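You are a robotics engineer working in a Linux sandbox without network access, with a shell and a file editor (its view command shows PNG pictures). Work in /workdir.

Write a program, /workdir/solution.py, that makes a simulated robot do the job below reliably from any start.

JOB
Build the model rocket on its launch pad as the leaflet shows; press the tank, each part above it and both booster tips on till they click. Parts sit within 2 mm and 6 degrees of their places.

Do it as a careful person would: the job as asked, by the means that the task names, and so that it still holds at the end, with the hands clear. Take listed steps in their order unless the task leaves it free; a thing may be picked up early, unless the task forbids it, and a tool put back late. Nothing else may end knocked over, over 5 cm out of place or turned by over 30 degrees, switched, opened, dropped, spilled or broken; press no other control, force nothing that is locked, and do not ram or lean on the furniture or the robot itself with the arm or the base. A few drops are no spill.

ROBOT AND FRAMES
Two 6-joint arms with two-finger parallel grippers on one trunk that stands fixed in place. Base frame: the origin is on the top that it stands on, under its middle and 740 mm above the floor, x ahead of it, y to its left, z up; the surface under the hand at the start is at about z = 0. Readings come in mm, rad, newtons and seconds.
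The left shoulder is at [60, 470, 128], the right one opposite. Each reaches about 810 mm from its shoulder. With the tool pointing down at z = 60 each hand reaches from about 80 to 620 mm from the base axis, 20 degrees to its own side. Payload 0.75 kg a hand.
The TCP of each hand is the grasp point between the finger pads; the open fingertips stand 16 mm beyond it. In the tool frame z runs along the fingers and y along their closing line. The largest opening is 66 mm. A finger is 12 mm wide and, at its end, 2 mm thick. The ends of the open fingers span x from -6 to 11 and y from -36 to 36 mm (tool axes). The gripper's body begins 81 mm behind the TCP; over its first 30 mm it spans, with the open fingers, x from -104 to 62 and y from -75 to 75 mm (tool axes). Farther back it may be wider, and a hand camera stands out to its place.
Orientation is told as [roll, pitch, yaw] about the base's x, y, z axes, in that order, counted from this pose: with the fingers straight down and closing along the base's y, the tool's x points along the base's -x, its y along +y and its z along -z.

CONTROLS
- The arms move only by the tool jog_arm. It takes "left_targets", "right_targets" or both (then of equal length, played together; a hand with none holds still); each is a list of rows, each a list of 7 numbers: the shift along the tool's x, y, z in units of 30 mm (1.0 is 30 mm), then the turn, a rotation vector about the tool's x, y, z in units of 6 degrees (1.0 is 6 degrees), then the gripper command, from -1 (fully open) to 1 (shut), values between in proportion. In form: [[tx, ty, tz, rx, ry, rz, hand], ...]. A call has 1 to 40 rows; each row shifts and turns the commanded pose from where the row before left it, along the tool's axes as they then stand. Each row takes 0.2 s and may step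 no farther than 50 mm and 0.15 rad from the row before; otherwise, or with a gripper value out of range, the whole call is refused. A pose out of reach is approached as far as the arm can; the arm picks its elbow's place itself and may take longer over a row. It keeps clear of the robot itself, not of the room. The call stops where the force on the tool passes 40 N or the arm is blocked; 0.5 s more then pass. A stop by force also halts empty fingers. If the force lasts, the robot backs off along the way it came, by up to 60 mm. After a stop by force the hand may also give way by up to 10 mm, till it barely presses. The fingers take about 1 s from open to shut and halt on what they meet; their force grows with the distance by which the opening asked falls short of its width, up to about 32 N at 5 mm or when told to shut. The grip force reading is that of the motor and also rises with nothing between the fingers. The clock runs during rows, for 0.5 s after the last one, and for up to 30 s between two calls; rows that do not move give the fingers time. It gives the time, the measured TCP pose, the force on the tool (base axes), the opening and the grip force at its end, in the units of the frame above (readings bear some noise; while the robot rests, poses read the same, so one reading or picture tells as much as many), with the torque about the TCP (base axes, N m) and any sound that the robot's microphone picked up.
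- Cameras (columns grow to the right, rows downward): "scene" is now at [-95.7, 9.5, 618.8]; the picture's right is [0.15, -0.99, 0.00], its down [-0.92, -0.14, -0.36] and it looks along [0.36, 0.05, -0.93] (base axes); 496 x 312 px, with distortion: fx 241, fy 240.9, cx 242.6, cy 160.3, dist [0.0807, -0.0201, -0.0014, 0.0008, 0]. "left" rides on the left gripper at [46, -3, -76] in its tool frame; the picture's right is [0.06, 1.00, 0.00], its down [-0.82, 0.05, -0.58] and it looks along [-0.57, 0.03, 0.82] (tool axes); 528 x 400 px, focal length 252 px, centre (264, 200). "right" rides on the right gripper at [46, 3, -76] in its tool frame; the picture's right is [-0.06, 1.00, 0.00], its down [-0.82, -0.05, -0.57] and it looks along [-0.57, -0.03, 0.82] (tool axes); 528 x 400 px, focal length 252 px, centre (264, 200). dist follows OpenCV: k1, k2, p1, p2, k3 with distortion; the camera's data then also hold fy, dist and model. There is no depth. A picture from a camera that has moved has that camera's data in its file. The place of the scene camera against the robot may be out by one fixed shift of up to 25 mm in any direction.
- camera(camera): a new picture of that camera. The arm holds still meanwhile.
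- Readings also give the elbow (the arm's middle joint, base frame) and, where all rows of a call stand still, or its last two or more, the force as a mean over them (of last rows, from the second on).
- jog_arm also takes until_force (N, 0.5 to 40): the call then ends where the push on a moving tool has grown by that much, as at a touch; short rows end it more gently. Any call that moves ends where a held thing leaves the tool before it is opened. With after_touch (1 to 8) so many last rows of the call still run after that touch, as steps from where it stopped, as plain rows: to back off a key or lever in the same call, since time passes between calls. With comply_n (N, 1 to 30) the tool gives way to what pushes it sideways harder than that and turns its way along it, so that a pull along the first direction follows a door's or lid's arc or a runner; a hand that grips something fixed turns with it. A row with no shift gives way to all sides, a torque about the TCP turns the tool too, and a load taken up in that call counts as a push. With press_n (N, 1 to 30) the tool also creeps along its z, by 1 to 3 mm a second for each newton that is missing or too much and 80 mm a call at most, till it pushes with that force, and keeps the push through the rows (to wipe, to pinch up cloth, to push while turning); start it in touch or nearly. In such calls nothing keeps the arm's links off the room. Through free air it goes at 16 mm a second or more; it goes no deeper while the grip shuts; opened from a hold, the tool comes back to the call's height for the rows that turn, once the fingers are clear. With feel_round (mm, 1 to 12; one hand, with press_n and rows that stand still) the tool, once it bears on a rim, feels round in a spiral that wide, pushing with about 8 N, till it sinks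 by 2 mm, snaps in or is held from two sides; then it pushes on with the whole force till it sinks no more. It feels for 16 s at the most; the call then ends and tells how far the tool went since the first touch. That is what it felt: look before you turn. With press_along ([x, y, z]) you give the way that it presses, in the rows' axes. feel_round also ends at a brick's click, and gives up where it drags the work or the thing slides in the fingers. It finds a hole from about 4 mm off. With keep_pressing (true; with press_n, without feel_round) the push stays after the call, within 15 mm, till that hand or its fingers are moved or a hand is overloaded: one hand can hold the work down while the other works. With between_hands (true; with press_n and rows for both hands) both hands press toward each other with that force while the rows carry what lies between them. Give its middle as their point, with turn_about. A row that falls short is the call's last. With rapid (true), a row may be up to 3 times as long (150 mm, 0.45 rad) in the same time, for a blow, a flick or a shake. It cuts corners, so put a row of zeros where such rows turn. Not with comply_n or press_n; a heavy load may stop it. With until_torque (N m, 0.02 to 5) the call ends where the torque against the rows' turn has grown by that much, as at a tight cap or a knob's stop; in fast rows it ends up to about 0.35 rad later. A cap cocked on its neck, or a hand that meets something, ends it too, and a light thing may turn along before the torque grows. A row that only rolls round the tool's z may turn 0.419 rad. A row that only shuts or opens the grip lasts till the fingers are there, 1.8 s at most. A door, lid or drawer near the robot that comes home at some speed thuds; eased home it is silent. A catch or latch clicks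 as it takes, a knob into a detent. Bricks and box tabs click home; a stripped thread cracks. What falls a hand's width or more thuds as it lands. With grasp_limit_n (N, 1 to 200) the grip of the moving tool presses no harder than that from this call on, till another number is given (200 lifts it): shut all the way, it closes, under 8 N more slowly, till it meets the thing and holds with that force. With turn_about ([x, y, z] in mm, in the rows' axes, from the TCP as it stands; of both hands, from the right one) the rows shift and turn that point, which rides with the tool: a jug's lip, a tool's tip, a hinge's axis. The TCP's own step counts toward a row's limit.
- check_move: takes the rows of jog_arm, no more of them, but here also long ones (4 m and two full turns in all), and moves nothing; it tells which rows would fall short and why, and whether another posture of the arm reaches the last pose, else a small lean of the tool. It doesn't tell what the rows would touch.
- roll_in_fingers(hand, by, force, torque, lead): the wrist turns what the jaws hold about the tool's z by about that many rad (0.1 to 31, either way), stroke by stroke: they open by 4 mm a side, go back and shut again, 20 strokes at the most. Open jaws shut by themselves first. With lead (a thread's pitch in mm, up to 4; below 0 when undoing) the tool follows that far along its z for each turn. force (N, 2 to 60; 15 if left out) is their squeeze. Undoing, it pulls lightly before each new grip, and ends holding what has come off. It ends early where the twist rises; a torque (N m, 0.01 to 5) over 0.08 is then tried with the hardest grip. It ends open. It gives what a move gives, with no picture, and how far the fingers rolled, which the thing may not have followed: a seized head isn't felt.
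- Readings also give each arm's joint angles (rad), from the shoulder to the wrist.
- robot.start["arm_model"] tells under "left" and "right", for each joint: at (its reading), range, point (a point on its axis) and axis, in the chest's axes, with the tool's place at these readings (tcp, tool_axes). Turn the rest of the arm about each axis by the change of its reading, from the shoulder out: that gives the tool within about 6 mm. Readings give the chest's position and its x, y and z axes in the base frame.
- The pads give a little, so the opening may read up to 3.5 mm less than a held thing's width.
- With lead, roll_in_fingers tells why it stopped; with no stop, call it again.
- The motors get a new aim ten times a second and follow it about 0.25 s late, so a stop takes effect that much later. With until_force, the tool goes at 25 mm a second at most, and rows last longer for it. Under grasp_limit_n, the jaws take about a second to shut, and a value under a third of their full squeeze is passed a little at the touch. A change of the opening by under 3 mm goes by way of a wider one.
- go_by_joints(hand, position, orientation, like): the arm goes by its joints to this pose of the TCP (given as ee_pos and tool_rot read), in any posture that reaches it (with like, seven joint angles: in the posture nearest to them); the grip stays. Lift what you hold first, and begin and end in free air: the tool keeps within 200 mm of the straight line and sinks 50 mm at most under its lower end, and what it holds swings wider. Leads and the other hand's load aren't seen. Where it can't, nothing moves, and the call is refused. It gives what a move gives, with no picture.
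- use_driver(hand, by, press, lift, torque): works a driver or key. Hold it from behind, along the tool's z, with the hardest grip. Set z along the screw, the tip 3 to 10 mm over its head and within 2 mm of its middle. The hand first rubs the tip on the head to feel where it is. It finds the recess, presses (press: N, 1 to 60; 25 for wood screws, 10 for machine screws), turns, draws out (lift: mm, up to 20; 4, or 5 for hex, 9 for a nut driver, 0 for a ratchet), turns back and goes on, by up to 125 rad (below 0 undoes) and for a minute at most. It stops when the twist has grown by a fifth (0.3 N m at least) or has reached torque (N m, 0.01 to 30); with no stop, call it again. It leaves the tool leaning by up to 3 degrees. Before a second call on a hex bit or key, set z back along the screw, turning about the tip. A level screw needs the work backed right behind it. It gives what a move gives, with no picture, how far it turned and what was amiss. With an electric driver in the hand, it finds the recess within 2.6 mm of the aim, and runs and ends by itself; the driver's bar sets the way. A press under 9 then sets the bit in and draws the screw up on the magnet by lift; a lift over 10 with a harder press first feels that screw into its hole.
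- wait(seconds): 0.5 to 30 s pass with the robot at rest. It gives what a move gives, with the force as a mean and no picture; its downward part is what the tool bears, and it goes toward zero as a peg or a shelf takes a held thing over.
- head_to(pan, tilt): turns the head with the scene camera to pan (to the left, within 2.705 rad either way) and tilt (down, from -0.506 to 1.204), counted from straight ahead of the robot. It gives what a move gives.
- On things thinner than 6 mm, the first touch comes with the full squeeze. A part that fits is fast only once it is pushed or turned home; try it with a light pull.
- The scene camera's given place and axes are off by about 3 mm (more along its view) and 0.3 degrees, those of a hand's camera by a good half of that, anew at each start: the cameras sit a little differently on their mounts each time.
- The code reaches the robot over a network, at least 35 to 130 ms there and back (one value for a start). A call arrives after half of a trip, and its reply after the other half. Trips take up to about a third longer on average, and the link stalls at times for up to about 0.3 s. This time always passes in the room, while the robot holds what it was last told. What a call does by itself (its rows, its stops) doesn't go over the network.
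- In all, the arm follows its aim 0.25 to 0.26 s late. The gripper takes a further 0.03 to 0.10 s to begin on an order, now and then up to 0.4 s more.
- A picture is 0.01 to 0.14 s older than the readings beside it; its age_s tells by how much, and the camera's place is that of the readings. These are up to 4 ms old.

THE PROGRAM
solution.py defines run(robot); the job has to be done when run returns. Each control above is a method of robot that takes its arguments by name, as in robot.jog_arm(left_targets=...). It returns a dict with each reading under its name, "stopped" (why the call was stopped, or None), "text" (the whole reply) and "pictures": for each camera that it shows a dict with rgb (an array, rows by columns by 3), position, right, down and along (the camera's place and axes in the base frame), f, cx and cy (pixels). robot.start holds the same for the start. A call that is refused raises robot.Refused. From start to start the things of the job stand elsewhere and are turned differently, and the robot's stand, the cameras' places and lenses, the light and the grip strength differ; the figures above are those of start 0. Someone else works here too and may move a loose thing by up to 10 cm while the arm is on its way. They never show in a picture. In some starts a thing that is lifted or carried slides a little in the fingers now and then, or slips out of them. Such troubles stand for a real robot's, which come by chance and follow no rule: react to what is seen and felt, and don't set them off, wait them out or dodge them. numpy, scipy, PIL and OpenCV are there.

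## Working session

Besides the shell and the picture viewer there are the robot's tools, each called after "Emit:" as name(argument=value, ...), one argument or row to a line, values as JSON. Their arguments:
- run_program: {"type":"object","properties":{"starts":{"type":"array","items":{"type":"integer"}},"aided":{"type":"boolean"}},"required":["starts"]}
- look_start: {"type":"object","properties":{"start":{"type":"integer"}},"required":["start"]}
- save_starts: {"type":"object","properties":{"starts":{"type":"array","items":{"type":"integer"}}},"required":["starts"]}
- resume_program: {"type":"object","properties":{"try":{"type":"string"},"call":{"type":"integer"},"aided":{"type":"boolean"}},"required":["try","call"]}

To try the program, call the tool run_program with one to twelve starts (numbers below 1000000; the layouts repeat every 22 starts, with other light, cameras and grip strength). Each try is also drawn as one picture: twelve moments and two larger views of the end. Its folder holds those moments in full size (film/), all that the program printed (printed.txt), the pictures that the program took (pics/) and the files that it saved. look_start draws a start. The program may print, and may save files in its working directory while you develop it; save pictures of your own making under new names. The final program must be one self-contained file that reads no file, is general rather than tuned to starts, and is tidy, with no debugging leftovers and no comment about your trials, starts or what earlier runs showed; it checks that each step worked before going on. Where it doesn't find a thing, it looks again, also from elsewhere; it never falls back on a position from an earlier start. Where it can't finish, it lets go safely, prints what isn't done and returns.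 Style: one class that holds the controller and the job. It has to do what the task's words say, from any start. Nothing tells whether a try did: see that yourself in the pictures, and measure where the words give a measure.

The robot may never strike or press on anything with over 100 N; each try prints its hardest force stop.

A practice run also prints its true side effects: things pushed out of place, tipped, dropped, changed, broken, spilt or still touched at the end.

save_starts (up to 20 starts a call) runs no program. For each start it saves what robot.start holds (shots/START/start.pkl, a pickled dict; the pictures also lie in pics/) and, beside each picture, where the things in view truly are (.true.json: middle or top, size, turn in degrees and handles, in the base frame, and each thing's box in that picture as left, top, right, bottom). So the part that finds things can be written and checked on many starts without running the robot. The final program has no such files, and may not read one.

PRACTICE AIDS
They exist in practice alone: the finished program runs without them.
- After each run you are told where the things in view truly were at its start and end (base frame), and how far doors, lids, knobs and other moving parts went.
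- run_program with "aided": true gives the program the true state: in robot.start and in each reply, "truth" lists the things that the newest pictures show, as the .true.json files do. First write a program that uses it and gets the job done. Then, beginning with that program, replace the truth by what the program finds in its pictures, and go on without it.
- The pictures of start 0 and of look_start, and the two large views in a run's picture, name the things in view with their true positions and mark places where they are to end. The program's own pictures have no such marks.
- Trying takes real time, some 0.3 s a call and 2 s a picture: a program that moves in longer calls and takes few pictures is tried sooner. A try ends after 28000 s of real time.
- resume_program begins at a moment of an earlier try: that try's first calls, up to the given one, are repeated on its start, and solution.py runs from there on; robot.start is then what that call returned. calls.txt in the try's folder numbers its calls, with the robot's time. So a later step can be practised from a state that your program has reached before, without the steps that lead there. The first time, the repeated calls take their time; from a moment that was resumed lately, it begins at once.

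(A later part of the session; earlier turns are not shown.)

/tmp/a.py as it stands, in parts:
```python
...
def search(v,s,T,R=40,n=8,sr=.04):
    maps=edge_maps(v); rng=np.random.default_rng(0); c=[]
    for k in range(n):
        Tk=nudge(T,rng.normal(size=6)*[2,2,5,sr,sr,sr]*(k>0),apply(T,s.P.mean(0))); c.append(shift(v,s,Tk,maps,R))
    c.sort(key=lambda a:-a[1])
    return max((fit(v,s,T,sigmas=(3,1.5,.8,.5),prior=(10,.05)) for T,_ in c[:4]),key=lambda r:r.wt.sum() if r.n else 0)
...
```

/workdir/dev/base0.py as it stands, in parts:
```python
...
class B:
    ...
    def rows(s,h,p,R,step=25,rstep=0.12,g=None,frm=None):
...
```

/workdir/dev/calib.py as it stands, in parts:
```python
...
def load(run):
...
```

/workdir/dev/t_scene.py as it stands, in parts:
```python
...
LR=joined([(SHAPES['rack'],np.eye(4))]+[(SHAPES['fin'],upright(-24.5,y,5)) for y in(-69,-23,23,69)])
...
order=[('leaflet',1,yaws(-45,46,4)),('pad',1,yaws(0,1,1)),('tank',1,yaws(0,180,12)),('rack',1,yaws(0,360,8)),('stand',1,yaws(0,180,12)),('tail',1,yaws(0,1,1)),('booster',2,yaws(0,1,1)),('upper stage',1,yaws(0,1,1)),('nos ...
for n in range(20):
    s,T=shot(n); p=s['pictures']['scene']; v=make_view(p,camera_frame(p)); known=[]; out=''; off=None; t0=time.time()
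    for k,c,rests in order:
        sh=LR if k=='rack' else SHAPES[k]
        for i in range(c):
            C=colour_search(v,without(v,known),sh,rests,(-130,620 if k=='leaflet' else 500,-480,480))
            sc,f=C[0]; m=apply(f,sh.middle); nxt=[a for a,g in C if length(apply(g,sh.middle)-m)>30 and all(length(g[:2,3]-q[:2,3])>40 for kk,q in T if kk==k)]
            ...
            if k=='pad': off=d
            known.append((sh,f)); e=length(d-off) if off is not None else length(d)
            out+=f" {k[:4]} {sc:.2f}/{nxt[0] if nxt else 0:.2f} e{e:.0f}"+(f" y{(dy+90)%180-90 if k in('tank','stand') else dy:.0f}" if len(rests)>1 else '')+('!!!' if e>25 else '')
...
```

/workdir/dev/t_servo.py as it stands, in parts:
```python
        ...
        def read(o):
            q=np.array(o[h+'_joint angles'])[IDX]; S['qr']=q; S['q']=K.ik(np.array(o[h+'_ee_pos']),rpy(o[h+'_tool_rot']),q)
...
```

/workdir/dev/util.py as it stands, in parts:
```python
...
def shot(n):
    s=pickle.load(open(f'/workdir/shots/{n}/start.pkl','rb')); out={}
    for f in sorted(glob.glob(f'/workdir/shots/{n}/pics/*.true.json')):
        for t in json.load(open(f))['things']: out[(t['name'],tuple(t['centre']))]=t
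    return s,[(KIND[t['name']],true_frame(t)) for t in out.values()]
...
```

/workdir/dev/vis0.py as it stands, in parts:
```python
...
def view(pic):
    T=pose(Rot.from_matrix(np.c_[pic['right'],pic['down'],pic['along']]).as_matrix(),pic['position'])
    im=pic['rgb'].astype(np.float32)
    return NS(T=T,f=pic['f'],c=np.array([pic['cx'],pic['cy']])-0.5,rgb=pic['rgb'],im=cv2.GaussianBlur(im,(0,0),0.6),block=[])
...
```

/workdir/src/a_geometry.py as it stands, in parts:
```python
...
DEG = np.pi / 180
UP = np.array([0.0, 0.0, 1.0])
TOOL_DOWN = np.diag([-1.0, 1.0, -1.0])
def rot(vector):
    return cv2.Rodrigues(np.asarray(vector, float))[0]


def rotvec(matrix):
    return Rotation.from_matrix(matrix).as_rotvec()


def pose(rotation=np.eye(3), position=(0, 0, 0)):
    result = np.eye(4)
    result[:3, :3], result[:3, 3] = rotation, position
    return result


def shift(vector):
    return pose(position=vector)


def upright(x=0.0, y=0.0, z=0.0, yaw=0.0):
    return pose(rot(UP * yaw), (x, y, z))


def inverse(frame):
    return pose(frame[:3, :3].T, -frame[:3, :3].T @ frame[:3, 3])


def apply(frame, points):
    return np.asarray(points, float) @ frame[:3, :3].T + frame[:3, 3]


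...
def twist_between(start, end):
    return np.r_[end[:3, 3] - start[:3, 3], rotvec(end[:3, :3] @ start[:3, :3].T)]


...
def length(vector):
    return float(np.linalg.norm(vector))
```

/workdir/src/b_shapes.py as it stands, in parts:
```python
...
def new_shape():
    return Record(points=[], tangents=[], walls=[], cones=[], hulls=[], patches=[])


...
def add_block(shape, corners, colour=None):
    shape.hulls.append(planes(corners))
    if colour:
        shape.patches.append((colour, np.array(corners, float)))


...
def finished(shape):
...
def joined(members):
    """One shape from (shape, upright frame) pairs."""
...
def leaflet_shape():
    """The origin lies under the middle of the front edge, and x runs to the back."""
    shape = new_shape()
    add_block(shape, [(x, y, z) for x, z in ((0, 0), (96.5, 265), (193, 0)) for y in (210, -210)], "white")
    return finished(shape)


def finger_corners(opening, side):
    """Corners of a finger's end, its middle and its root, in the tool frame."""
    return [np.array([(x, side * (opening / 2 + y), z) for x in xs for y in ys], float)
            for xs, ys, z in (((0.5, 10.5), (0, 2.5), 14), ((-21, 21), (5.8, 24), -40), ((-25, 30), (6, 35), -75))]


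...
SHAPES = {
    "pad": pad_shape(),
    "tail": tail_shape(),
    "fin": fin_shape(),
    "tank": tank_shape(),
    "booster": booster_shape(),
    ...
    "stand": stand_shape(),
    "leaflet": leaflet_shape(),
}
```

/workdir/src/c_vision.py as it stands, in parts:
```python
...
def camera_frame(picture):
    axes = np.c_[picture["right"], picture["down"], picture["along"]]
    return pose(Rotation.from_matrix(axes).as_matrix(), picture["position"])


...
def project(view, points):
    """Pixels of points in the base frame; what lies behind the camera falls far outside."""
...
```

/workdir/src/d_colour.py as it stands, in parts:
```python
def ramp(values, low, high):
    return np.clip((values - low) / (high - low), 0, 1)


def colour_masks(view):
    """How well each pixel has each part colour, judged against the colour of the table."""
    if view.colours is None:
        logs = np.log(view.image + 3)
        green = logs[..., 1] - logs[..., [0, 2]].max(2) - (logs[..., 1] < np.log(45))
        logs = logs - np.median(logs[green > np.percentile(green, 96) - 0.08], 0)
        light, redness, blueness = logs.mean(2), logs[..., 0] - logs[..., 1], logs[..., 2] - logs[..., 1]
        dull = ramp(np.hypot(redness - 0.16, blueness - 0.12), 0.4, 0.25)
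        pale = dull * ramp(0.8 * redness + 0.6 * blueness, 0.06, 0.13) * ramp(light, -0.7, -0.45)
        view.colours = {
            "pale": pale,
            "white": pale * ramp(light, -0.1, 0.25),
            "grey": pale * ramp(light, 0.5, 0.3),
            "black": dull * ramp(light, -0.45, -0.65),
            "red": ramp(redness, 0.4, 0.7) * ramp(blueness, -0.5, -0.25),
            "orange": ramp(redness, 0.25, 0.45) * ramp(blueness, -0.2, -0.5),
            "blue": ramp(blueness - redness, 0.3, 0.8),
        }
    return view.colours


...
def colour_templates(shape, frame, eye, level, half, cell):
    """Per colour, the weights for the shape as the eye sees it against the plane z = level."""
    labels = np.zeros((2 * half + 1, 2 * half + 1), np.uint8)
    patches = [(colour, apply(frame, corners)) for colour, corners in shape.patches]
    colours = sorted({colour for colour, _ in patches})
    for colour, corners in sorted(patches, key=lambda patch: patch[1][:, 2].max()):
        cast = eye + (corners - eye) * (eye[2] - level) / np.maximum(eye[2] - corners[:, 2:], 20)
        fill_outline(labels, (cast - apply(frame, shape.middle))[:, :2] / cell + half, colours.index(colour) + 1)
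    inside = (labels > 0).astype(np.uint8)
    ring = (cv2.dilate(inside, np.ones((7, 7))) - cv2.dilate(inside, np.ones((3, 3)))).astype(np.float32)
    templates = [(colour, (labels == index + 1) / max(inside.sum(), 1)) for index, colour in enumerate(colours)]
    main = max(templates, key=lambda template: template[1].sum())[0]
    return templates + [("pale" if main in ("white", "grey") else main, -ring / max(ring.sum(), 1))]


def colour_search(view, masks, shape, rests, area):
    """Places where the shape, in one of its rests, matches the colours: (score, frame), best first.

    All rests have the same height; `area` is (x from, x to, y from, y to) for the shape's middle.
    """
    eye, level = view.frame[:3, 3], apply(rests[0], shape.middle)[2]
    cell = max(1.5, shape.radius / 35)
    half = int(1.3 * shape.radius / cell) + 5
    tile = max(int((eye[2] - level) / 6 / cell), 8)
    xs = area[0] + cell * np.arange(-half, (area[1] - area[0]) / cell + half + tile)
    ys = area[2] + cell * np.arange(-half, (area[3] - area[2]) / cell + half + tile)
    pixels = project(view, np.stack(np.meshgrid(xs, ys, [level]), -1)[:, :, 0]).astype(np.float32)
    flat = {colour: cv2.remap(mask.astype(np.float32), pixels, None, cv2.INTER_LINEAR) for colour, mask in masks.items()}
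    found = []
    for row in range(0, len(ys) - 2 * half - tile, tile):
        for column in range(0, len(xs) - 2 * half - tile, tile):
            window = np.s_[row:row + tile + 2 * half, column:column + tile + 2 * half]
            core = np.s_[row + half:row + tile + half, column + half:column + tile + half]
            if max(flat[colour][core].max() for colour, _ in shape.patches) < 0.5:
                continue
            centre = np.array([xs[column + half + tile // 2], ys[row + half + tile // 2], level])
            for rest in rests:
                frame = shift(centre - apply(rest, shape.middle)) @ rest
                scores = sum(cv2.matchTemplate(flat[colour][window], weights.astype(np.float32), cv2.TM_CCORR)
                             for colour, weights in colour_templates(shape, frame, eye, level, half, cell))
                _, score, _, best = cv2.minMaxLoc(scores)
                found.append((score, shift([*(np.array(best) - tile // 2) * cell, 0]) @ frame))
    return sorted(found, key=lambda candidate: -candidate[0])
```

```bash
cd /workdir; python - <<'E'
import re
s=open('src/d_colour.py').read()
a=s.index('def colour_search')
s=s[:a]+'''def colour_search(view, masks, shape, rests, area):
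    """Places where the shape, in one of its rests, matches the colours: (score, frame), best first.

    All rests have the same height; `area` is (x from, x to, y from, y to) for the shape's middle.
    """
    eye, level = view.frame[:3, 3], apply(rests[0], shape.middle)[2]
    cell = max(1.5, shape.radius / 35)
    half = int(1.3 * shape.radius / cell) + 5
    tile = int(max((eye[2] - level) / 7, shape.radius) / cell)
    xs = area[0] + cell * np.arange(-half, (area[1] - area[0]) / cell + half + tile)
    ys = area[2] + cell * np.arange(-half, (area[3] - area[2]) / cell + half + tile)
    pixels = project(view, np.stack(np.meshgrid(xs, ys, [level]), -1)[:, :, 0]).astype(np.float32)
    flat = {colour: cv2.remap(mask, pixels, None, cv2.INTER_LINEAR) for colour, mask in masks.items()}
    blob = flat[shape.patches[-1][0]]
    blob = cv2.GaussianBlur(blob, (0, 0), half / 5) - cv2.GaussianBlur(blob, (0, 0), half / 2)
    tiles = sorted((-blob[row:row + tile, column:column + tile].max(), row, column)
                   for row in range(half, len(ys) - half - tile, tile)
                   for column in range(half, len(xs) - half - tile, tile))
    found = []
    for _, row, column in tiles[:max(10, 60 // len(rests))]:
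        window = np.s_[row - half:row + tile + half, column - half:column + tile + half]
        centre = np.array([xs[column + tile // 2], ys[row + tile // 2], level])
        for rest in rests:
            frame = shift(centre - apply(rest, shape.middle)) @ rest
            scores = sum(cv2.matchTemplate(flat[colour][window], weights.astype(np.float32), cv2.TM_CCORR)
                         for colour, weights in colour_templates(shape, frame, eye, level, half, cell))
            _, score, _, best = cv2.minMaxLoc(scores)
            found.append((score, shift([*(np.array(best) - tile // 2) * cell, 0]) @ frame))
    return sorted(found, key=lambda candidate: -candidate[0])


'''
s=s.replace('''        view.colours = {
''','''        view.colours = {
            "table": ramp(np.hypot(redness, blueness), 0.13, 0.07) * ramp(light, -0.8, -0.5),
''')
s=s.replace("green = logs[..., 1] - logs[..., [0, 2]].max(2) - (logs[..., 1] < np.log(45))","green = logs[..., 1] - np.maximum(logs[..., 0], logs[..., 2]) - (view.image[..., 1] < 45)")
s=s.replace("main = max(templates, key=lambda template: template[1].sum())[0]","main = shape.patches[-1][0]")
open('src/d_colour.py','w').write(s)
s=open('src/b_shapes.py').read()
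s=s.replace('''def finger_corners''','''def leaflet_foot_shape():
    """The leaflet's lowest strip with the table round it, by which it is found."""
    shape = new_shape()
    add_block(shape, [(x, y, z) for x in (-25, 18) for y in (245, -245) for z in (-1, 0)], "table")
    add_block(shape, [(x, y, z) for x, z in ((0, 0), (18, 0), (9, 25)) for y in (210, -210)], "pale")
    return finished(shape)


def finger_corners''')
s=s.replace('''    "leaflet": leaflet_shape(),
}
''','''    "leaflet": leaflet_shape(),
}
LEAFLET_FOOT = leaflet_foot_shape()
FULL_RACK = joined([(SHAPES["rack"], np.eye(4))] + [(SHAPES["fin"], shift((-24.5, y, 5))) for y in (-69, -23, 23, 69)])
''')
open('src/b_shapes.py','w').write(s)
s=open('dev/t_scene.py').read()
s=s.replace("sh=LR if k=='rack' else SHAPES[k]","sh={'rack':FULL_RACK,'leaflet':LEAFLET_FOOT}.get(k,SHAPES[k])").replace("known.append((sh,f))","known.append((SHAPES[k] if k=='leaflet' else sh,f))")
s=s.replace("for n in range(20):","cv2.setNumThreads(1)\nfor n in range(20):").replace("(-130,620 if k=='leaflet' else 500,-480,480)","(-130,500,-480,480)")
open('dev/t_scene.py','w').write(s)
E
python dev/t_scene.py
```

```text
0 11.1s  leaf 0.62/0.58 e5 y0 pad 0.98/0.46 e0 tank 0.60/0.40 e4 y-5 rack 0.84/0.59 e3 y1 stan 0.75/0.60 e3 y6 tail 0.90/0.48 e4 boos 0.80/0.05 e1 boos 0.71/0.05 e5 uppe 0.91/0.12 e3 nose 0.95/0.02 e5 adap 0.92/0.50 e2 tip 0.78/0.23 e4 tip 0.39/0.23 e11
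1 9.4s  leaf 0.59/0.58 e301 y-43!!! pad 0.97/0.42 e0 tank 0.62/0.52 e6 y-3 rack 0.77/0.62 e4 y-2 stan 0.74/0.50 e6 y6 tail 0.84/0.50 e6 boos 0.75/0.29 e2 boos 0.05/0.04 e219!!! uppe 0.88/0.00 e5 nose 0.89/0.30 e6 adap 0.90/0.52 e6 tip 0.67/0.35 e6 tip 0.35/0.27 e388!!!
2 8.6s  leaf 0.61/0.57 e310 y5!!! pad 0.48/0.43 e0 tank 0.68/0.50 e610 y5!!! rack 0.56/0.54 e918 y7!!! stan 0.48/0.47 e407 y66!!! tail 0.43/0.38 e879!!! boos 0.69/0.05 e601!!! boos 0.05/0.05 e1056!!! uppe 0.11/0.00 e806!!! nose 0.90/0.30 e611!!! adap 0.90/0.52 e608!!! tip 0.37/0.35 e1005!!! tip 0.35/0.35 e941!!!
3 7.1s  leaf 0.61/0.59 e444 y-36!!! pad 0.89/0.44 e0 tank 0.72/0.53 e10 y2 rack 0.68/0.68 e370 y18!!! stan 0.63/0.52 e350 y-6!!! tail 0.82/0.61 e5 boos 0.78/0.05 e1 boos 0.05/0.05 e295!!! uppe 0.91/0.00 e9 nose 0.90/0.28 e5 adap 0.93/0.52 e3 tip 0.75/0.37 e4 tip 0.75/0.37 e6
4 8.4s  leaf 0.60/0.60 e263 y-28!!! pad 0.97/0.49 e0 tank 0.59/0.46 e6 y-3 rack 0.78/0.63 e5 y2 stan 0.74/0.44 e4 y6 tail 0.82/0.37 e2 boos 0.68/0.05 e1 boos 0.05/0.04 e165!!! uppe 0.87/0.00 e2 nose 0.92/0.31 e2 adap 0.88/0.45 e2 tip 0.77/0.35 e0 tip 0.35/0.30 e114!!!
5 8.1s  leaf 0.61/0.60 e401 y-33!!! pad 0.98/0.43 e0 tank 0.64/0.52 e5 y3 rack 0.72/0.71 e371 y14!!! stan 0.74/0.59 e695 y6!!! tail 0.82/0.44 e4 boos 0.81/0.26 e2 boos 0.62/0.05 e7 uppe 0.90/0.03 e2 nose 0.88/0.26 e4 adap 0.89/0.56 e5 tip 0.40/0.38 e509!!! tip 0.38/0.36 e151!!!
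6 7.4s  leaf 0.63/0.58 e301 y-39!!! pad 0.98/0.53 e0 tank 0.66/0.54 e4 y3 rack 0.81/0.64 e4 y2 stan 0.72/0.48 e2 y-6 tail 0.77/0.22 e5 boos 0.05/0.05 e380!!! boos 0.05/0.05 e346!!! uppe 0.89/0.27 e3 nose 0.91/0.17 e3 adap 0.91/0.44 e3 tip 0.81/0.39 e3 tip 0.79/0.39 e2
7 6.5s  leaf 0.61/0.60 e571 y29!!! pad 0.98/0.43 e0 tank 0.70/0.43 e6 y1 rack 0.79/0.55 e9 y2 stan 0.61/0.56 e6 y0 tail 0.86/0.54 e9 boos 0.76/0.26 e7 boos 0.27/0.14 e13 uppe 0.86/0.00 e5 nose 0.90/0.20 e6 adap 0.93/0.44 e2 tip 0.83/0.39 e4 tip 0.39/0.36 e187!!!
8 6.9s  leaf 0.60/0.59 e408 y38!!! pad 0.80/0.49 e0 tank 0.46/0.40 e211 y66!!! rack 0.84/0.63 e15 y-3 stan 0.75/0.46 e3 y6 tail 0.37/0.37 e223!!! boos 0.77/0.25 e1 boos 0.71/0.05 e3 uppe 0.00/0.00 e368!!! nose 0.35/0.23 e246!!! adap 0.90/0.48 e1 tip 0.69/0.58 e5 tip 0.58/0.30 e514!!!
9 11.1s  leaf 0.59/0.56 e341 y-36!!! pad 0.95/0.50 e0 tank 0.62/0.44 e2 y4 rack 0.43/0.41 e278 y0!!! stan 0.53/0.51 e409 y54!!! tail 0.40/0.37 e299!!! boos 0.76/0.04 e3 boos 0.66/0.05 e1 uppe 0.86/0.11 e2 nose 0.88/0.34 e3 adap 0.89/0.46 e1 tip 0.76/0.38 e3 tip 0.38/0.34 e125!!!
10 11.2s  leaf 0.59/0.58 e479 y40!!! pad 0.96/0.52 e0 tank 0.42/0.37 e293 y-2!!! rack 0.84/0.51 e8 y-2 stan 0.73/0.56 e3 y6 tail 0.86/0.40 e5 boos 0.69/0.05 e1 boos 0.66/0.05 e1 uppe 0.87/0.00 e7 nose 0.37/0.18 e284!!! adap 0.90/0.43 e1 tip 0.73/0.35 e2 tip 0.69/0.35 e4
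11 11.0s  leaf 0.57/0.56 e263 y-38!!! pad 0.98/0.60 e0 tank 0.67/0.47 e1 y-3 rack 0.80/0.54 e1 y3 stan 0.73/0.57 e3 y6 tail 0.69/0.56 e1 boos 0.79/0.05 e1 boos 0.78/0.05 e2 uppe 0.89/0.14 e2 nose 0.90/0.29 e2 adap 0.90/0.46 e1 tip 0.80/0.36 e3 tip 0.36/0.36 e355!!!
12 9.6s  leaf 0.62/0.59 e14 y-1 pad 0.97/0.47 e0 tank 0.59/0.48 e9 y-5 rack 0.80/0.52 e2 y0 stan 0.77/0.74 e119 y-84!!! tail 0.82/0.61 e4 boos 0.73/0.34 e1 boos 0.56/0.34 e3 uppe 0.88/0.14 e3 nose 0.87/0.01 e4 adap 0.90/0.54 e2 tip 0.77/0.28 e5 tip 0.70/0.28 e3
13 7.1s  leaf 0.60/0.58 e22 y-1 pad 0.97/0.44 e0 tank 0.67/0.42 e4 y-5 rack 0.88/0.71 e10 y-0 stan 0.72/0.49 e5 y6 tail 0.83/0.39 e5 boos 0.71/0.05 e1 boos 0.71/0.05 e3 uppe 0.86/0.00 e2 nose 0.92/0.00 e4 adap 0.86/0.49 e3 tip 0.74/0.32 e2 tip 0.55/0.32 e6
14 6.4s  leaf 0.61/0.58 e26 y-1!!! pad 0.98/0.45 e0 tank 0.72/0.40 e2 y3 rack 0.80/0.63 e1 y0 stan 0.70/0.55 e3 y6 tail 0.88/0.43 e3 boos 0.79/0.44 e2 boos 0.79/0.44 e2 uppe 0.87/0.00 e3 nose 0.90/0.04 e3 adap 0.90/0.47 e1 tip 0.74/0.27 e1 tip 0.69/0.27 e3
15 10.6s  leaf 0.60/0.59 e420 y-35!!! pad 0.98/0.49 e0 tank 0.61/0.46 e8 y2 rack 0.80/0.64 e5 y-3 stan 0.54/0.49 e807 y6!!! tail 0.80/0.40 e10 boos 0.07/0.06 e0 boos 0.05/0.04 e203!!! uppe 0.91/0.01 e5 nose 0.88/0.31 e5 adap 0.83/0.45 e3 tip 0.80/0.36 e6 tip 0.80/0.36 e5
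16 11.0s  leaf 0.59/0.58 e14 y-1 pad 0.97/0.43 e0 tank 0.61/0.29 e11 y2 rack 0.82/0.65 e1 y4 stan 0.72/0.64 e5 y6 tail 0.87/0.41 e7 boos 0.82/0.04 e8 boos 0.80/0.04 e11 uppe 0.87/0.00 e7 nose 0.89/0.04 e4 adap 0.83/0.46 e4 tip 0.76/0.21 e6 tip 0.60/0.21 e7
17 7.6s  leaf 0.60/0.60 e486 y-44!!! pad 0.97/0.40 e0 tank 0.54/0.49 e5 y5 rack 0.66/0.63 e509 y-31!!! stan 0.59/0.54 e477 y42!!! tail 0.50/0.41 e749!!! boos 0.80/0.05 e3 boos 0.75/0.05 e2 uppe 0.88/0.00 e4 nose 0.87/0.24 e1 adap 0.89/0.51 e2 tip 0.78/0.38 e5 tip 0.72/0.38 e3
18 7.8s  leaf 0.60/0.60 e334 y7!!! pad 0.49/0.48 e0 tank 0.48/0.45 e757 y59!!! rack 0.39/0.37 e845 y3!!! stan 0.62/0.59 e675 y78!!! tail 0.86/0.47 e532!!! boos 0.44/0.05 e528!!! boos 0.05/0.05 e795!!! uppe 0.91/0.17 e531!!! nose 0.89/0.24 e532!!! adap 0.92/0.42 e529!!! tip 0.50/0.36 e528!!! tip 0.49/0.36 e534!!!
19 7.7s  leaf 0.62/0.58 e20 y-1 pad 0.97/0.44 e0 tank 0.59/0.40 e6 y4 rack 0.83/0.67 e3 y2 stan 0.75/0.69 e2 y6 tail 0.85/0.50 e3 boos 0.79/0.10 e2 boos 0.73/0.10 e4 uppe 0.88/0.00 e1 nose 0.90/0.23 e2 adap 0.89/0.48 e2 tip 0.76/0.35 e1 tip 0.73/0.35 e2
```

```bash
cd /workdir; python - <<'E'
s=open('src/d_colour.py').read()
s=s.replace('''    main = shape.patches[-1][0]
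''','''    if "table" in colours:
        return templates
    main = shape.patches[-1][0]
''')
open('src/d_colour.py','w').write(s)
s=open('dev/t_scene.py').read()
s=s.replace("for n in range(20):","for n in range(int(sys.argv[1])):")
open('dev/t_scene.py','w').write(s)
E
python -m cProfile -s tottime dev/t_scene.py 2 | head -25; uptime; ps aux --sort=-%cpu | head -5
```

```text
0 7.9s  leaf 0.92/0.80 e5 y0 pad 0.98/0.46 e0 tank 0.60/0.40 e4 y-5 rack 0.84/0.59 e3 y1 stan 0.75/0.60 e3 y6 tail 0.90/0.48 e4 boos 0.80/0.05 e1 boos 0.71/0.05 e5 uppe 0.91/0.12 e3 nose 0.95/0.02 e5 adap 0.92/0.50 e2 tip 0.78/0.23 e4 tip 0.39/0.23 e11
1 6.4s  leaf 0.81/0.69 e34 y1!!! pad 0.97/0.42 e0 tank 0.62/0.36 e6 y-3 rack 0.77/0.62 e4 y-2 stan 0.74/0.49 e6 y6 tail 0.84/0.40 e6 boos 0.75/0.41 e2 boos 0.72/0.04 e2 uppe 0.88/0.00 e5 nose 0.89/0.00 e6 adap 0.90/0.52 e6 tip 0.68/0.22 e3 tip 0.67/0.22 e6
         1043208 function calls (1028602 primitive calls) in 15.230 seconds

   Ordered by: internal time

   ncalls  tottime  percall  cumtime  percall filename:lineno(function)
     7220    8.162    0.001    8.162    0.001 {matchTemplate}
      532    1.395    0.003    1.396    0.003 <string>:333(project)
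      208    0.823    0.004    0.823    0.004 {remap}
     3040    0.773    0.000    2.022    0.001 <string>:498(colour_templates)
       54    0.729    0.013    0.729    0.013 {GaussianBlur}
    33474    0.301    0.000    0.320    0.000 <string>:47(apply)
       26    0.289    0.011   14.044    0.540 <string>:515(colour_search)
    24449    0.190    0.000    0.190    0.000 {method 'reduce' of 'numpy.ufunc' objects}
    27508    0.149    0.000    0.149    0.000 {method 'astype' of 'numpy.ndarray' objects}
     6080    0.126    0.000    0.126    0.000 {dilate}
    13906    0.105    0.000    0.546    0.000 <string>:482(fill_outline)
    13978    0.102    0.000    0.102    0.000 _methods.py:98(_clip)
       26    0.100    0.004    0.100    0.004 shape_base.py:380(stack)
     3043    0.097    0.000    8.379    0.003 {built-in method builtins.sum}
    13906    0.089    0.000    0.089    0.000 {convexHull}
      184    0.085    0.000    0.085    0.000 {method 'copy' of 'numpy.ndarray' objects}
    13906    0.083    0.000    0.083    0.000 {fillConvexPoly}
      363    0.073    0.000    0.073    0.000 {built-in method marshal.loads}
 17:16:57 up  1:15,  0 users,  load average: 1.01, 0.89, 0.63
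USER       PID %CPU %MEM    VSZ   RSS TTY      STAT START   TIME COMMAND
root         1  0.6  0.3  67308 12940 ?        S<Ll 16:01   0:29 /process_api --firecracker-init --addr 0.0.0.0:2024 --max-ws-buffer-size 32768 --block-local-connections --log-vsock-port 5002 --control-vsock-port 5001 --listen-vsock-port 2024 --tcp-readiness-only --auth-required
root      1870  0.6  0.0      0     0 ?        I    17:03   0:05 [kdamond.0]
```

```bash
cd /workdir; python - <<'E'
s=open('src/d_colour.py').read()
a=s.index('    found = []\n')
s=s[:a]+'''
    def match(row, column, rest):
        window = np.s_[row - half:row + tile + half, column - half:column + tile + half]
        frame = shift((xs[column + tile // 2], ys[row + tile // 2], level) - apply(rest, shape.middle)) @ rest
        scores = sum(cv2.matchTemplate(flat[colour][window], weights.astype(np.float32), cv2.TM_CCORR)
                     for colour, weights in colour_templates(shape, frame, eye, level, half, cell))
        _, score, _, best = cv2.minMaxLoc(scores)
        return score, shift([*(np.array(best) - tile // 2) * cell, 0]) @ frame

    tiles = [place[1:] for place in tiles[:max(10, 40 // len(rests))]]
    if len(rests) > 3:
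        tiles = sorted(tiles, key=lambda place: -max(match(*place, rest)[0] for rest in rests[::3]))[:4]
    return sorted((match(*place, rest) for place in tiles for rest in rests), key=lambda found: -found[0])


'''
s=s.replace("cell = max(1.5, shape.radius / 35)","cell = max(1.5, shape.radius / 30, (eye[2] - level) / 300)")
open('src/d_colour.py','w').write(s)
E
python dev/t_scene.py 20
```

```text
0 4.3s  leaf 0.92/0.77 e11 y0 pad 0.98/0.48 e0 tank 0.66/0.40 e2 y-5 rack 0.85/0.57 e4 y1 stan 0.77/0.62 e4 y-6 tail 0.90/0.53 e4 boos 0.79/0.05 e2 boos 0.73/0.05 e4 uppe 0.90/0.07 e3 nose 0.95/0.00 e5 adap 0.92/0.51 e3 tip 0.80/0.28 e6 tip 0.39/0.28 e15
1 4.0s  leaf 0.81/0.69 e32 y1!!! pad 0.97/0.43 e0 tank 0.64/0.37 e5 y-3 rack 0.79/0.63 e5 y-2 stan 0.74/0.50 e5 y6 tail 0.84/0.41 e7 boos 0.74/0.36 e1 boos 0.66/0.05 e2 uppe 0.89/0.16 e5 nose 0.90/0.00 e6 adap 0.89/0.55 e5 tip 0.68/0.22 e8 tip 0.68/0.22 e4
2 4.3s  leaf 0.81/0.71 e13 y1 pad 0.98/0.50 e0 tank 0.73/0.24 e3 y5 rack 0.83/0.66 e6 y-1 stan 0.76/0.59 e6 y6 tail 0.83/0.45 e5 boos 0.77/0.08 e4 boos 0.69/0.08 e5 uppe 0.89/0.00 e3 nose 0.92/0.00 e7 adap 0.91/0.55 e5 tip 0.74/0.29 e7 tip 0.72/0.29 e11
3 4.5s  leaf 0.90/0.70 e6 y0 pad 0.99/0.44 e0 tank 0.72/0.42 e10 y2 rack 0.79/0.65 e5 y2 stan 0.75/0.63 e3 y6 tail 0.84/0.48 e4 boos 0.76/0.05 e1 boos 0.71/0.05 e6 uppe 0.91/0.02 e8 nose 0.88/0.00 e7 adap 0.93/0.55 e2 tip 0.75/0.31 e5 tip 0.75/0.31 e3
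4 4.5s  leaf 0.86/0.84 e12 y0 pad 0.97/0.51 e0 tank 0.61/0.44 e6 y-3 rack 0.77/0.61 e2 y2 stan 0.76/0.43 e2 y6 tail 0.87/0.39 e3 boos 0.71/0.05 e1 boos 0.47/0.05 e1 uppe 0.87/0.00 e4 nose 0.90/0.03 e2 adap 0.88/0.46 e1 tip 0.79/0.17 e2 tip 0.78/0.17 e3
5 4.3s  leaf 0.87/0.78 e6 y-1 pad 0.98/0.43 e0 tank 0.64/0.38 e4 y3 rack 0.80/0.51 e3 y-2 stan 0.75/0.54 e694 y6!!! tail 0.82/0.52 e2 boos 0.80/0.23 e2 boos 0.59/0.05 e2 uppe 0.89/0.00 e2 nose 0.87/0.00 e2 adap 0.87/0.60 e3 tip 0.80/0.27 e4 tip 0.71/0.27 e5
6 4.2s  leaf 0.85/0.75 e11 y-3 pad 0.98/0.55 e0 tank 0.68/0.42 e2 y3 rack 0.82/0.65 e3 y2 stan 0.74/0.48 e5 y-6 tail 0.80/0.23 e3 boos 0.77/0.12 e1 boos 0.72/0.05 e3 uppe 0.88/0.20 e1 nose 0.92/0.02 e1 adap 0.90/0.46 e1 tip 0.81/0.19 e3 tip 0.80/0.19 e1
7 5.0s  leaf 0.91/0.71 e402 y5!!! pad 0.98/0.43 e0 tank 0.71/0.32 e7 y1 rack 0.77/0.53 e7 y2 stan 0.61/0.55 e7 y0 tail 0.85/0.54 e9 boos 0.76/0.35 e8 boos 0.24/0.18 e12 uppe 0.85/0.00 e4 nose 0.92/0.04 e8 adap 0.92/0.48 e4 tip 0.83/0.32 e1 tip 0.79/0.32 e3
8 3.7s  leaf 0.89/0.72 e23 y-2 pad 0.98/0.51 e0 tank 0.60/0.37 e5 y6 rack 0.83/0.68 e16 y-3 stan 0.77/0.58 e2 y-6 tail 0.88/0.39 e6 boos 0.79/0.32 e2 boos 0.72/0.05 e2 uppe 0.87/0.24 e4 nose 0.85/0.02 e3 adap 0.90/0.48 e1 tip 0.79/0.26 e4 tip 0.72/0.26 e5
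9 3.6s  leaf 0.87/0.80 e13 y0 pad 0.96/0.52 e0 tank 0.65/0.40 e4 y4 rack 0.85/0.56 e2 y0 stan 0.78/0.53 e2 y6 tail 0.88/0.42 e2 boos 0.81/0.22 e4 boos 0.66/0.06 e1 uppe 0.86/0.00 e1 nose 0.87/0.04 e4 adap 0.87/0.48 e2 tip 0.79/0.19 e1 tip 0.78/0.19 e3
10 3.4s  leaf 0.85/0.79 e8 y-0 pad 0.96/0.54 e0 tank 0.69/0.38 e9 y-2 rack 0.83/0.50 e7 y-2 stan 0.76/0.56 e2 y6 tail 0.89/0.42 e6 boos 0.65/0.05 e2 boos 0.34/0.05 e3 uppe 0.90/0.00 e8 nose 0.87/0.01 e4 adap 0.89/0.46 e2 tip 0.80/0.21 e2 tip 0.75/0.21 e3
11 3.6s  leaf 0.85/0.75 e359 y-10!!! pad 0.98/0.61 e0 tank 0.70/0.39 e2 y-3 rack 0.79/0.54 e4 y3 stan 0.73/0.62 e3 y6 tail 0.84/0.57 e1 boos 0.78/0.13 e1 boos 0.78/0.05 e2 uppe 0.88/0.00 e2 nose 0.88/0.00 e3 adap 0.88/0.48 e1 tip 0.84/0.34 e3 tip 0.77/0.34 e2
12 3.6s  leaf 0.91/0.69 e11 y-1 pad 0.97/0.49 e0 tank 0.62/0.50 e9 y-5 rack 0.82/0.51 e2 y0 stan 0.79/0.74 e119 y-84!!! tail 0.85/0.64 e7 boos 0.68/0.24 e2 boos 0.56/0.24 e2 uppe 0.87/0.00 e4 nose 0.86/0.00 e6 adap 0.89/0.59 e2 tip 0.78/0.33 e4 tip 0.70/0.33 e4
13 3.8s  leaf 0.93/0.70 e29 y-1!!! pad 0.98/0.44 e0 tank 0.72/0.43 e5 y-5 rack 0.86/0.70 e13 y-0 stan 0.73/0.49 e4 y6 tail 0.91/0.41 e6 boos 0.71/0.05 e2 boos 0.69/0.05 e1 uppe 0.85/0.00 e2 nose 0.91/0.02 e5 adap 0.86/0.51 e3 tip 0.79/0.38 e2 tip 0.59/0.38 e5
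14 3.6s  leaf 0.89/0.71 e22 y-1 pad 0.98/0.45 e0 tank 0.73/0.40 e3 y3 rack 0.81/0.65 e2 y0 stan 0.73/0.60 e3 y6 tail 0.89/0.45 e3 boos 0.80/0.23 e2 boos 0.78/0.23 e3 uppe 0.86/0.00 e2 nose 0.90/0.04 e2 adap 0.92/0.50 e1 tip 0.75/0.31 e2 tip 0.71/0.31 e4
15 3.9s  leaf 0.89/0.78 e21 y1 pad 0.99/0.51 e0 tank 0.65/0.37 e8 y2 rack 0.80/0.68 e7 y-3 stan 0.76/0.56 e6 y6 tail 0.80/0.55 e6 boos 0.81/0.26 e8 boos 0.75/0.17 e3 uppe 0.91/0.00 e4 nose 0.89/0.01 e3 adap 0.90/0.47 e3 tip 0.81/0.28 e6 tip 0.81/0.28 e5
16 3.2s  leaf 0.93/0.82 e11 y-1 pad 0.98/0.45 e0 tank 0.62/0.29 e13 y2 rack 0.81/0.64 e4 y4 stan 0.74/0.64 e5 y6 tail 0.88/0.43 e8 boos 0.83/0.19 e11 boos 0.81/0.06 e6 uppe 0.88/0.00 e9 nose 0.88/0.04 e6 adap 0.85/0.48 e4 tip 0.78/0.24 e8 tip 0.63/0.24 e7
17 3.3s  leaf 0.87/0.78 e27 y-0!!! pad 0.96/0.41 e0 tank 0.55/0.28 e3 y5 rack 0.82/0.65 e12 y1 stan 0.75/0.59 e3 y-6 tail 0.84/0.52 e3 boos 0.80/0.08 e5 boos 0.74/0.05 e3 uppe 0.89/0.00 e3 nose 0.86/0.00 e1 adap 0.88/0.54 e2 tip 0.77/0.24 e5 tip 0.73/0.24 e3
18 3.4s  leaf 0.89/0.80 e8 y-1 pad 0.97/0.50 e0 tank 0.75/0.34 e2 y-1 rack 0.81/0.56 e8 y3 stan 0.63/0.60 e408 y78!!! tail 0.86/0.52 e5 boos 0.77/0.18 e2 boos 0.75/0.04 e1 uppe 0.91/0.15 e3 nose 0.89/0.01 e2 adap 0.90/0.48 e3 tip 0.83/0.37 e2 tip 0.74/0.37 e3
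19 3.8s  leaf 0.91/0.70 e22 y-1 pad 0.97/0.44 e0 tank 0.60/0.00 e4 y4 rack 0.80/0.65 e4 y2 stan 0.76/0.69 e4 y6 tail 0.87/0.57 e2 boos 0.79/0.25 e4 boos 0.73/0.04 e7 uppe 0.89/0.00 e0 nose 0.89/0.00 e3 adap 0.89/0.51 e1 tip 0.77/0.41 e2 tip 0.74/0.41 e3
```

```bash
cd /workdir; (cat src/a_geometry.py; cat <<'E'
import pickle
def run(robot):
    h='right'; out=[]
    robot.go_by_joints(hand='left',position=[270,470,250],orientation=[0,0,0])
    P0=upright(250,-200,200)@pose(TOOL_DOWN)
    robot.go_by_joints(hand=h,position=[250,-200,200],orientation=[0,0,0])
    def probe(tag,a,b,yaw,lean=0,n=30):
        R=rot(UP*yaw*DEG)@rot([0,-lean*DEG,0])@TOOL_DOWN; T=P0; rows=[]
        path=[pose(rot(UP*yaw*DEG*.5)@TOOL_DOWN,(250,-200,200)),pose(R,(250,-200,200))]+[pose(R,p) for p in np.linspace(a,b,n+1)]
        for F in path:
            D=inverse(T)@F; T=F; rows.append([float(x) for x in (*D[:3,3]/30,*rotvec(D[:3,:3])/6/DEG,-1)])
        t=robot.check_move(right_targets=rows)['text']; out.append((tag,a,b,yaw,lean,n,t))
    for z in (15,60,120,200):
        for yaw in (0,90,180):
            probe('x',(200,0,z),(-10,0,z),yaw)
    for z in (15,60,120,200):
        for yaw in (0,90,179):
            for x in (0,-80):
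                probe('y',(x,-240,z),(x,-30,z),yaw)
    for z in (15,45,85,150):
        for yaw in (90,0,180):
            probe('base',(60,-230,z),(60,-440,z),yaw)
        probe('base2',(300,-470,z),(90,-470,z),0)
        probe('base3',(-110,-300,z),(40,-450,z),135)
    pickle.dump(out,open('log.pkl','wb'))
E
) > solution.py
```

```text
(no output)
```

Emit:
run_program(
  starts=[0],
)

```text
start 0: the program ran to its end; ended at 7 s after 58 calls; force stops 0; side effects: none; picture: runs/008_start0/film.png
truly, at the start (base frame, mm): launch pad middle [139.0, -16.0, 18.0], turned -91.0 degrees; tail section middle [155.0, -255.0, 36.0], turned -50.0 degrees; fin middle [77.0, 248.0, 32.0], turned -1.0 degrees; fin middle [76.0, 202.0, 32.0], turned -1.0 degrees; fin middle [76.0, 156.0, 32.0], turned -1.0 degrees; fin middle [75.0, 110.0, 32.0], turned -1.0 degrees; booster middle [252.0, 135.0, 48.0], turned 26.0 degrees; booster middle [-43.0, 296.0, 48.0], turned -6.0 degrees; fuel tank middle [27.0, -206.0, 34.0], turned -91.0 degrees; booster tip middle [317.0, 248.0, 15.0], turned -132.0 degrees; booster tip middle [318.0, 155.0, 15.0], turned -142.0 degrees; stage adapter middle [305.0, -47.0, 16.0], turned -56.0 degrees; upper stage middle [243.0, -130.0, 25.0], turned 90.0 degrees; nose cone middle [167.0, -378.0, 24.0], turned 14.0 degrees; leaflet middle [489.0, 84.0, 133.0], turned -91.0 degrees; booster stand middle [244.0, 245.0, 18.0], turned -90.0 degrees
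truly, at the end (base frame, mm): launch pad middle [139.0, -16.0, 18.0], turned -91.0 degrees; tail section middle [155.0, -255.0, 36.0], turned -50.0 degrees; fin middle [77.0, 248.0, 32.0], turned -1.0 degrees; fin middle [76.0, 202.0, 32.0], turned -1.0 degrees; fin middle [76.0, 156.0, 32.0], turned -1.0 degrees; fin middle [75.0, 110.0, 32.0], turned -1.0 degrees; booster middle [252.0, 135.0, 48.0], turned 26.0 degrees; booster middle [-43.0, 296.0, 48.0], turned -6.0 degrees; fuel tank middle [27.0, -206.0, 34.0], turned -91.0 degrees; booster tip middle [317.0, 248.0, 15.0], turned -132.0 degrees; booster tip middle [318.0, 155.0, 15.0], turned -142.0 degrees; stage adapter middle [305.0, -47.0, 16.0], turned -56.0 degrees; upper stage middle [243.0, -130.0, 25.0], turned 90.0 degrees; nose cone middle [167.0, -378.0, 24.0], turned 14.0 degrees; booster stand middle [244.0, 245.0, 18.0], turned -90.0 degrees; leaflet middle [489.0, 84.0, 133.0], turned -91.0 degrees
```

```bash
cd /workdir; python - <<'E'
import pickle,re,numpy as np,glob
L=pickle.load(open(sorted(glob.glob('runs/*_start0/log.pkl'))[-1],'rb'))
print(L[0][-1][:700]); print(L[-1][-1][:700])
for tag,a,b,yaw,lean,n,t in L:
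    m=re.search(r'rows? (\d+)[^(]*\(([^)]*)\)',t)
    if m: print(tag,yaw,(np.array(a)+(np.array(b)-a)*(int(m[1])-3)/n).round(),m[1],m[2][-60:])
    else: print(tag,a,yaw,t[:60])
E
```

```text
right hand would fall short: row 20, 21, 22, 23, 24, 25, 26, 27, 28, 29, 30, 31, 32, 33 (row 20: the arm would meet the robot's body; short by 9.0 mm and 0.0 rad; no clear posture reaches the last pose from here)
right hand would fall short: row 31, 32, 33 (row 31: the arm would meet the robot's body; short by 7.0 mm and 0.0 rad; no clear posture reaches the last pose from here)
x 0 [81.  0. 15.] 20 nd 0.0 rad; no clear posture reaches the last pose from here
x 90 [102.   0.  15.] 17 nd 0.0 rad; no clear posture reaches the last pose from here
x 180 [116.   0.  15.] 15 nd 0.0 rad; no clear posture reaches the last pose from here
x 0 [60.  0. 60.] 23 nd 0.0 rad; no clear posture reaches the last pose from here
x 90 [81.  0. 60.] 20 nd 0.0 rad; no clear posture reaches the last pose from here
x 180 [102.   0.  60.] 17 nd 0.0 rad; no clear posture reaches the last pose from here
x 0 [ 39.   0. 120.] 26 nd 0.0 rad; no clear posture reaches the last pose from here
x 90 [ 53.   0. 120.] 24 nd 0.0 rad; no clear posture reaches the last pose from here
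x 180 [ 81.   0. 120.] 20 nd 0.0 rad; no clear posture reaches the last pose from here
x 0 [ 11.   0. 200.] 30 the tool turned by [0.0, 0.524, 0.0] rad about the base axes
x 90 [ 25.   0. 200.] 28 nd 0.0 rad; no clear posture reaches the last pose from here
x 180 [ 53.   0. 200.] 24 the tool turned by [0.524, 0.0, 0.0] rad about the base axes
y 0 [   0. -100.   15.] 23 nd 0.0 rad; no clear posture reaches the last pose from here
y 0 [-80. -37.  15.] 32 e tool turned by [0.192, 0.192, 0.0] rad about the base axes
y 90 [   0. -128.   15.] 19 nd 0.0 rad; no clear posture reaches the last pose from here
y 90 [-80. -65.  15.] 28 nd 0.0 rad; no clear posture reaches the last pose from here
y 179 [   0. -100.   15.] 23 nd 0.0 rad; no clear posture reaches the last pose from here
y 179 [-80. -30.  15.] 33 the tool turned by [0.262, 0.0, 0.0] rad about the base axes
y 0 [  0. -86.  60.] 25 nd 0.0 rad; no clear posture reaches the last pose from here
y 0 [-80. -44.  60.] 31 the tool turned by [0.262, 0.0, 0.0] rad about the base axes
y 90 [   0. -128.   60.] 19 nd 0.0 rad; no clear posture reaches the last pose from here
y 90 [-80. -44.  60.] 31  tool turned by [0.192, -0.192, 0.0] rad about the base axes
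y 179 [  0. -86.  60.] 25 nd 0.0 rad; no clear posture reaches the last pose from here
y 179 [-80. -37.  60.] 32 the tool turned by [0.262, 0.0, 0.0] rad about the base axes
y 0 [  0. -79. 120.] 26 nd 0.0 rad; no clear posture reaches the last pose from here
y 0 [-80. -79. 120.] 26  tool turned by [0.192, -0.192, 0.0] rad about the base axes
y 90 [   0. -107.  120.] 22 the tool turned by [0.262, 0.0, 0.0] rad about the base axes
y 90 [ -80. -121.  120.] 20  tool turned by [0.367, -0.367, 0.0] rad about the base axes
y 179 [  0. -79. 120.] 26 nd 0.0 rad; no clear posture reaches the last pose from here
y 179 [-80. -72. 120.] 27  tool turned by [0.175, -0.192, 0.0] rad about the base axes
y 0 [  0. -37. 200.] 32 e tool turned by [0.192, 0.192, 0.0] rad about the base axes
y 0 [-80. -86. 200.] 25 nd 0.0 rad; no clear posture reaches the last pose from here
y 90 [  0. -44. 200.] 31 the tool turned by [0.0, 0.524, 0.0] rad about the base axes
y 90 [ -80. -128.  200.] 19  tool turned by [0.367, -0.367, 0.0] rad about the base axes
y 179 [  0. -37. 200.] 32 the tool turned by [0.262, 0.0, 0.0] rad about the base axes
y 179 [-80. -86. 200.] 25 tool turned by [-0.017, -0.524, 0.0] rad about the base axes
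base 90 [  60. -314.   15.] 15 nd 0.0 rad; no clear posture reaches the last pose from here
base 0 [  60. -293.   15.] 12 nd 0.0 rad; no clear posture reaches the last pose from here
base 180 [  60. -293.   15.] 12 nd 0.0 rad; no clear posture reaches the last pose from here
base2 0 [ 188. -470.   15.] 19 nd 0.0 rad; no clear posture reaches the last pose from here
base3 135 [ -65. -345.   15.] 12 nd 0.0 rad; no clear posture reaches the last pose from here
base 90 [  60. -342.   45.] 19 nd 0.0 rad; no clear posture reaches the last pose from here
base 0 [  60. -307.   45.] 14 nd 0.0 rad; no clear posture reaches the last pose from here
base 180 [  60. -307.   45.] 14 nd 0.0 rad; no clear posture reaches the last pose from here
base2 0 [ 188. -470.   45.] 19 nd 0.0 rad; no clear posture reaches the last pose from here
base3 135 [ -65. -345.   45.] 12 nd 0.0 rad; no clear posture reaches the last pose from here
base 90 [  60. -356.   85.] 21 nd 0.0 rad; no clear posture reaches the last pose from here
base 0 [  60. -321.   85.] 16 nd 0.0 rad; no clear posture reaches the last pose from here
base 180 [  60. -321.   85.] 16 nd 0.0 rad; no clear posture reaches the last pose from here
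base2 0 [ 174. -470.   85.] 21 nd 0.0 rad; no clear posture reaches the last pose from here
base3 135 [ -35. -375.   85.] 18 nd 0.0 rad; no clear posture reaches the last pose from here
base 90 [  60. -426.  150.] 31 nd 0.0 rad; no clear posture reaches the last pose from here
base 0 [  60. -412.  150.] 29 nd 0.0 rad; no clear posture reaches the last pose from here
base 180 [  60. -412.  150.] 29 nd 0.0 rad; no clear posture reaches the last pose from here
base2 0 [ 104. -470.  150.] 31 nd 0.0 rad; no clear posture reaches the last pose from here
base3 135 [  30. -440.  150.] 31 nd 0.0 rad; no clear posture reaches the last pose from here
```

```bash
cd /workdir; cat > src/e_kinematics.py <<'E'
# -------------------------------------------------------------------------------- kinematics

JOINTS = [0, 1, 3, 4, 5, 6]              # the robot lists seven joints, of which these move
UPPER_ARM_ELEVATION = 1.3748             # with the shoulder joint at zero
JOINT_AXES = np.eye(3)[[2, 1, 1, 0, 1, 0]]
TOOL_AHEAD = rot((0, -np.pi / 2, 0)) @ TOOL_DOWN
SAFE_WRIST_BEND = 0.35


def read_frame(readings, hand):
    turn = Rotation.from_euler("xyz", readings[f"{hand}_tool_rot"]).as_matrix()
    return pose(turn @ TOOL_DOWN, readings[f"{hand}_ee_pos"])


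def forward(arm, joints):
    """The tool frame, the places of the joints, and the Jacobian about the TCP."""
    upper, fore, hand = arm.lengths
    angles = joints - np.array([0, UPPER_ARM_ELEVATION, np.pi / 2 - UPPER_ARM_ELEVATION, 0, 0, 0])
    turn, place, axes, places = np.eye(3), arm.shoulder, [], []
    for axis, angle, link in zip(JOINT_AXES, angles, (0, upper, fore, 0, 0, hand)):
        axes.append(turn @ axis)
        places.append(place)
        turn = turn @ rot(axis * angle)
        place = place + link * turn[:, 0]
    axes, places = np.array(axes), np.array(places)
    return pose(turn @ TOOL_AHEAD, place), places, np.c_[np.cross(axes, place - places), axes].T


def backward(arm, tool):
    """Joints for a tool frame, and how much reach is left; beyond reach the wrist is drawn in."""
    upper, fore, hand = arm.lengths
    x, y, z = tool[:3, 3] - hand * tool[:3, 2] - arm.shoulder
    farthest = np.sqrt(max((upper + fore - 4) ** 2 - z * z, 1e4))
    radial = min(np.hypot(x, y), farthest)
    span = np.hypot(radial, z)
    lift = np.arctan2(z, radial) + np.arccos(min((upper ** 2 + span ** 2 - fore ** 2) / (2 * upper * span), 1))
    slope = np.arctan2(z - upper * np.sin(lift), radial - upper * np.cos(lift))
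    waist = np.arctan2(y, x)
    wrist = rot((0, slope, 0)) @ rot((0, 0, -waist)) @ tool[:3, :3] @ TOOL_AHEAD.T
    joints = np.array([waist, UPPER_ARM_ELEVATION - lift, np.pi / 2 - slope - UPPER_ARM_ELEVATION + lift,
                       np.arctan2(wrist[1, 0], -wrist[2, 0]), np.arccos(np.clip(wrist[0, 0], -1, 1)),
                       np.arctan2(wrist[0, 1], wrist[0, 2])])
    return joints, farthest - np.hypot(x, y)


def gravity_levers(arm, joints):
    """Per joint, the lever (m) on which the hand's weight turns it forward."""
    tool, _, jacobian = forward(arm, joints)
    return -(jacobian[2] + np.cross(jacobian[3:].T, -110 * tool[:3, 2])[:, 2]) / 1000


def true_tool(arm, joints):
    """Where the tool truly is at these joint readings, and its Jacobian for the arm's errors."""
    levers = gravity_levers(arm, joints)
    offsets, flex, mount = arm.errors.reshape(3, 6)
    tool, _, jacobian = forward(arm, joints + offsets + flex * levers)
    mounting = np.kron(np.eye(2), tool[:3, :3])
    return tool @ pose(rot(mount[3:]), mount[:3]), np.hstack([jacobian, jacobian * levers, mounting])


def joints_for(arm, tool):
    """The joint readings at which the tool truly is at this frame, and the reach that is left."""
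    offsets, flex, mount = arm.errors.reshape(3, 6)
    joints, spare = backward(arm, tool @ inverse(pose(rot(mount[3:]), mount[:3])))
    return joints - offsets - flex * gravity_levers(arm, joints - offsets), spare


def motor_aim(arm, joints, direction):
    """The aim that brings the soft joints here against weight and friction, moving that way."""
    levers = gravity_levers(arm, joints)
    sag = levers * (0, 0.044, 0.030, 0.05, 0.12, 0)
    friction = np.array([0.005, 0.027 * abs(levers[1]), 0.006, 0.002, 0.003, 0.005])
    return joints - sag + friction * direction + arm.bias


E
cat > dev/util.py.new <<'E'
E
sed -i 's/\[a-d\]_/[a-f]_/' dev/util.py; rm dev/util.py.new
python - <<'E'
exec(open('/workdir/dev/util.py').read())
s,_=shot(0)
for h in('left','right'):
    m=s['arm_model'][h]; P=np.array(m['point'])[JOINTS]+s['chest position']
    arm=Record(shoulder=P[1],lengths=[length(P[2]-P[1]),length(P[4]-P[2]),length(np.array(m['tcp'])+s['chest position']-P[4])],errors=np.zeros(18))
    print(arm.shoulder,arm.lengths)
    L=pickle.load(open('runs/006_start0/log.pkl','rb')); E=[]
    for n,k,o in L:
        if h+'_ee_pos' in o:
            T=read_frame(o,h); q,sp=backward(arm,T); E.append(q-np.array(o[h+'_joint angles'])[JOINTS]); assert length(twist_between(forward(arm,q)[0],T))<1e-6 or sp<0
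    print(np.mean(E,0)*1000,np.std(E,0)*1000,gravity_levers(arm,q))
    print(inverse(read_frame(s,h))@camera_frame(s['pictures'][h]))
t=time.time()
for i in range(200): joints_for(arm,T)
print((time.time()-t)/200)
E
```

```text
[ 59.9 470.  127.9] [305.8450588124647, 300.00269998785006, 199.73617599223223]
[-2089.39    -0.28    -0.4     -3.87    -0.14 -1711.32] [ 682.94    0.92    1.56   93.98    1.3  1221.19] [ 0.    0.26  0.29 -0.   -0.    0.  ]
[[  0.06  -0.82  -0.57  46.11]
 [  1.     0.05   0.04  -2.82]
 [ -0.    -0.58   0.82 -76.2 ]
 [  0.     0.     0.     1.  ]]
[  59.9 -470.   127.9] [305.8372116012046, 300.0756737891294, 199.75720262358496]
[-0.22 -0.3  -0.26 -0.47 -0.14  0.52] [0.9  0.81 0.91 0.76 1.26 1.11] [-0.    0.26  0.3   0.   -0.   -0.  ]
[[ -0.06  -0.82  -0.57  46.52]
 [  1.    -0.05  -0.03   3.87]
 [ -0.    -0.57   0.82 -75.74]
 [  0.     0.     0.     1.  ]]
0.0007187974452972412
```

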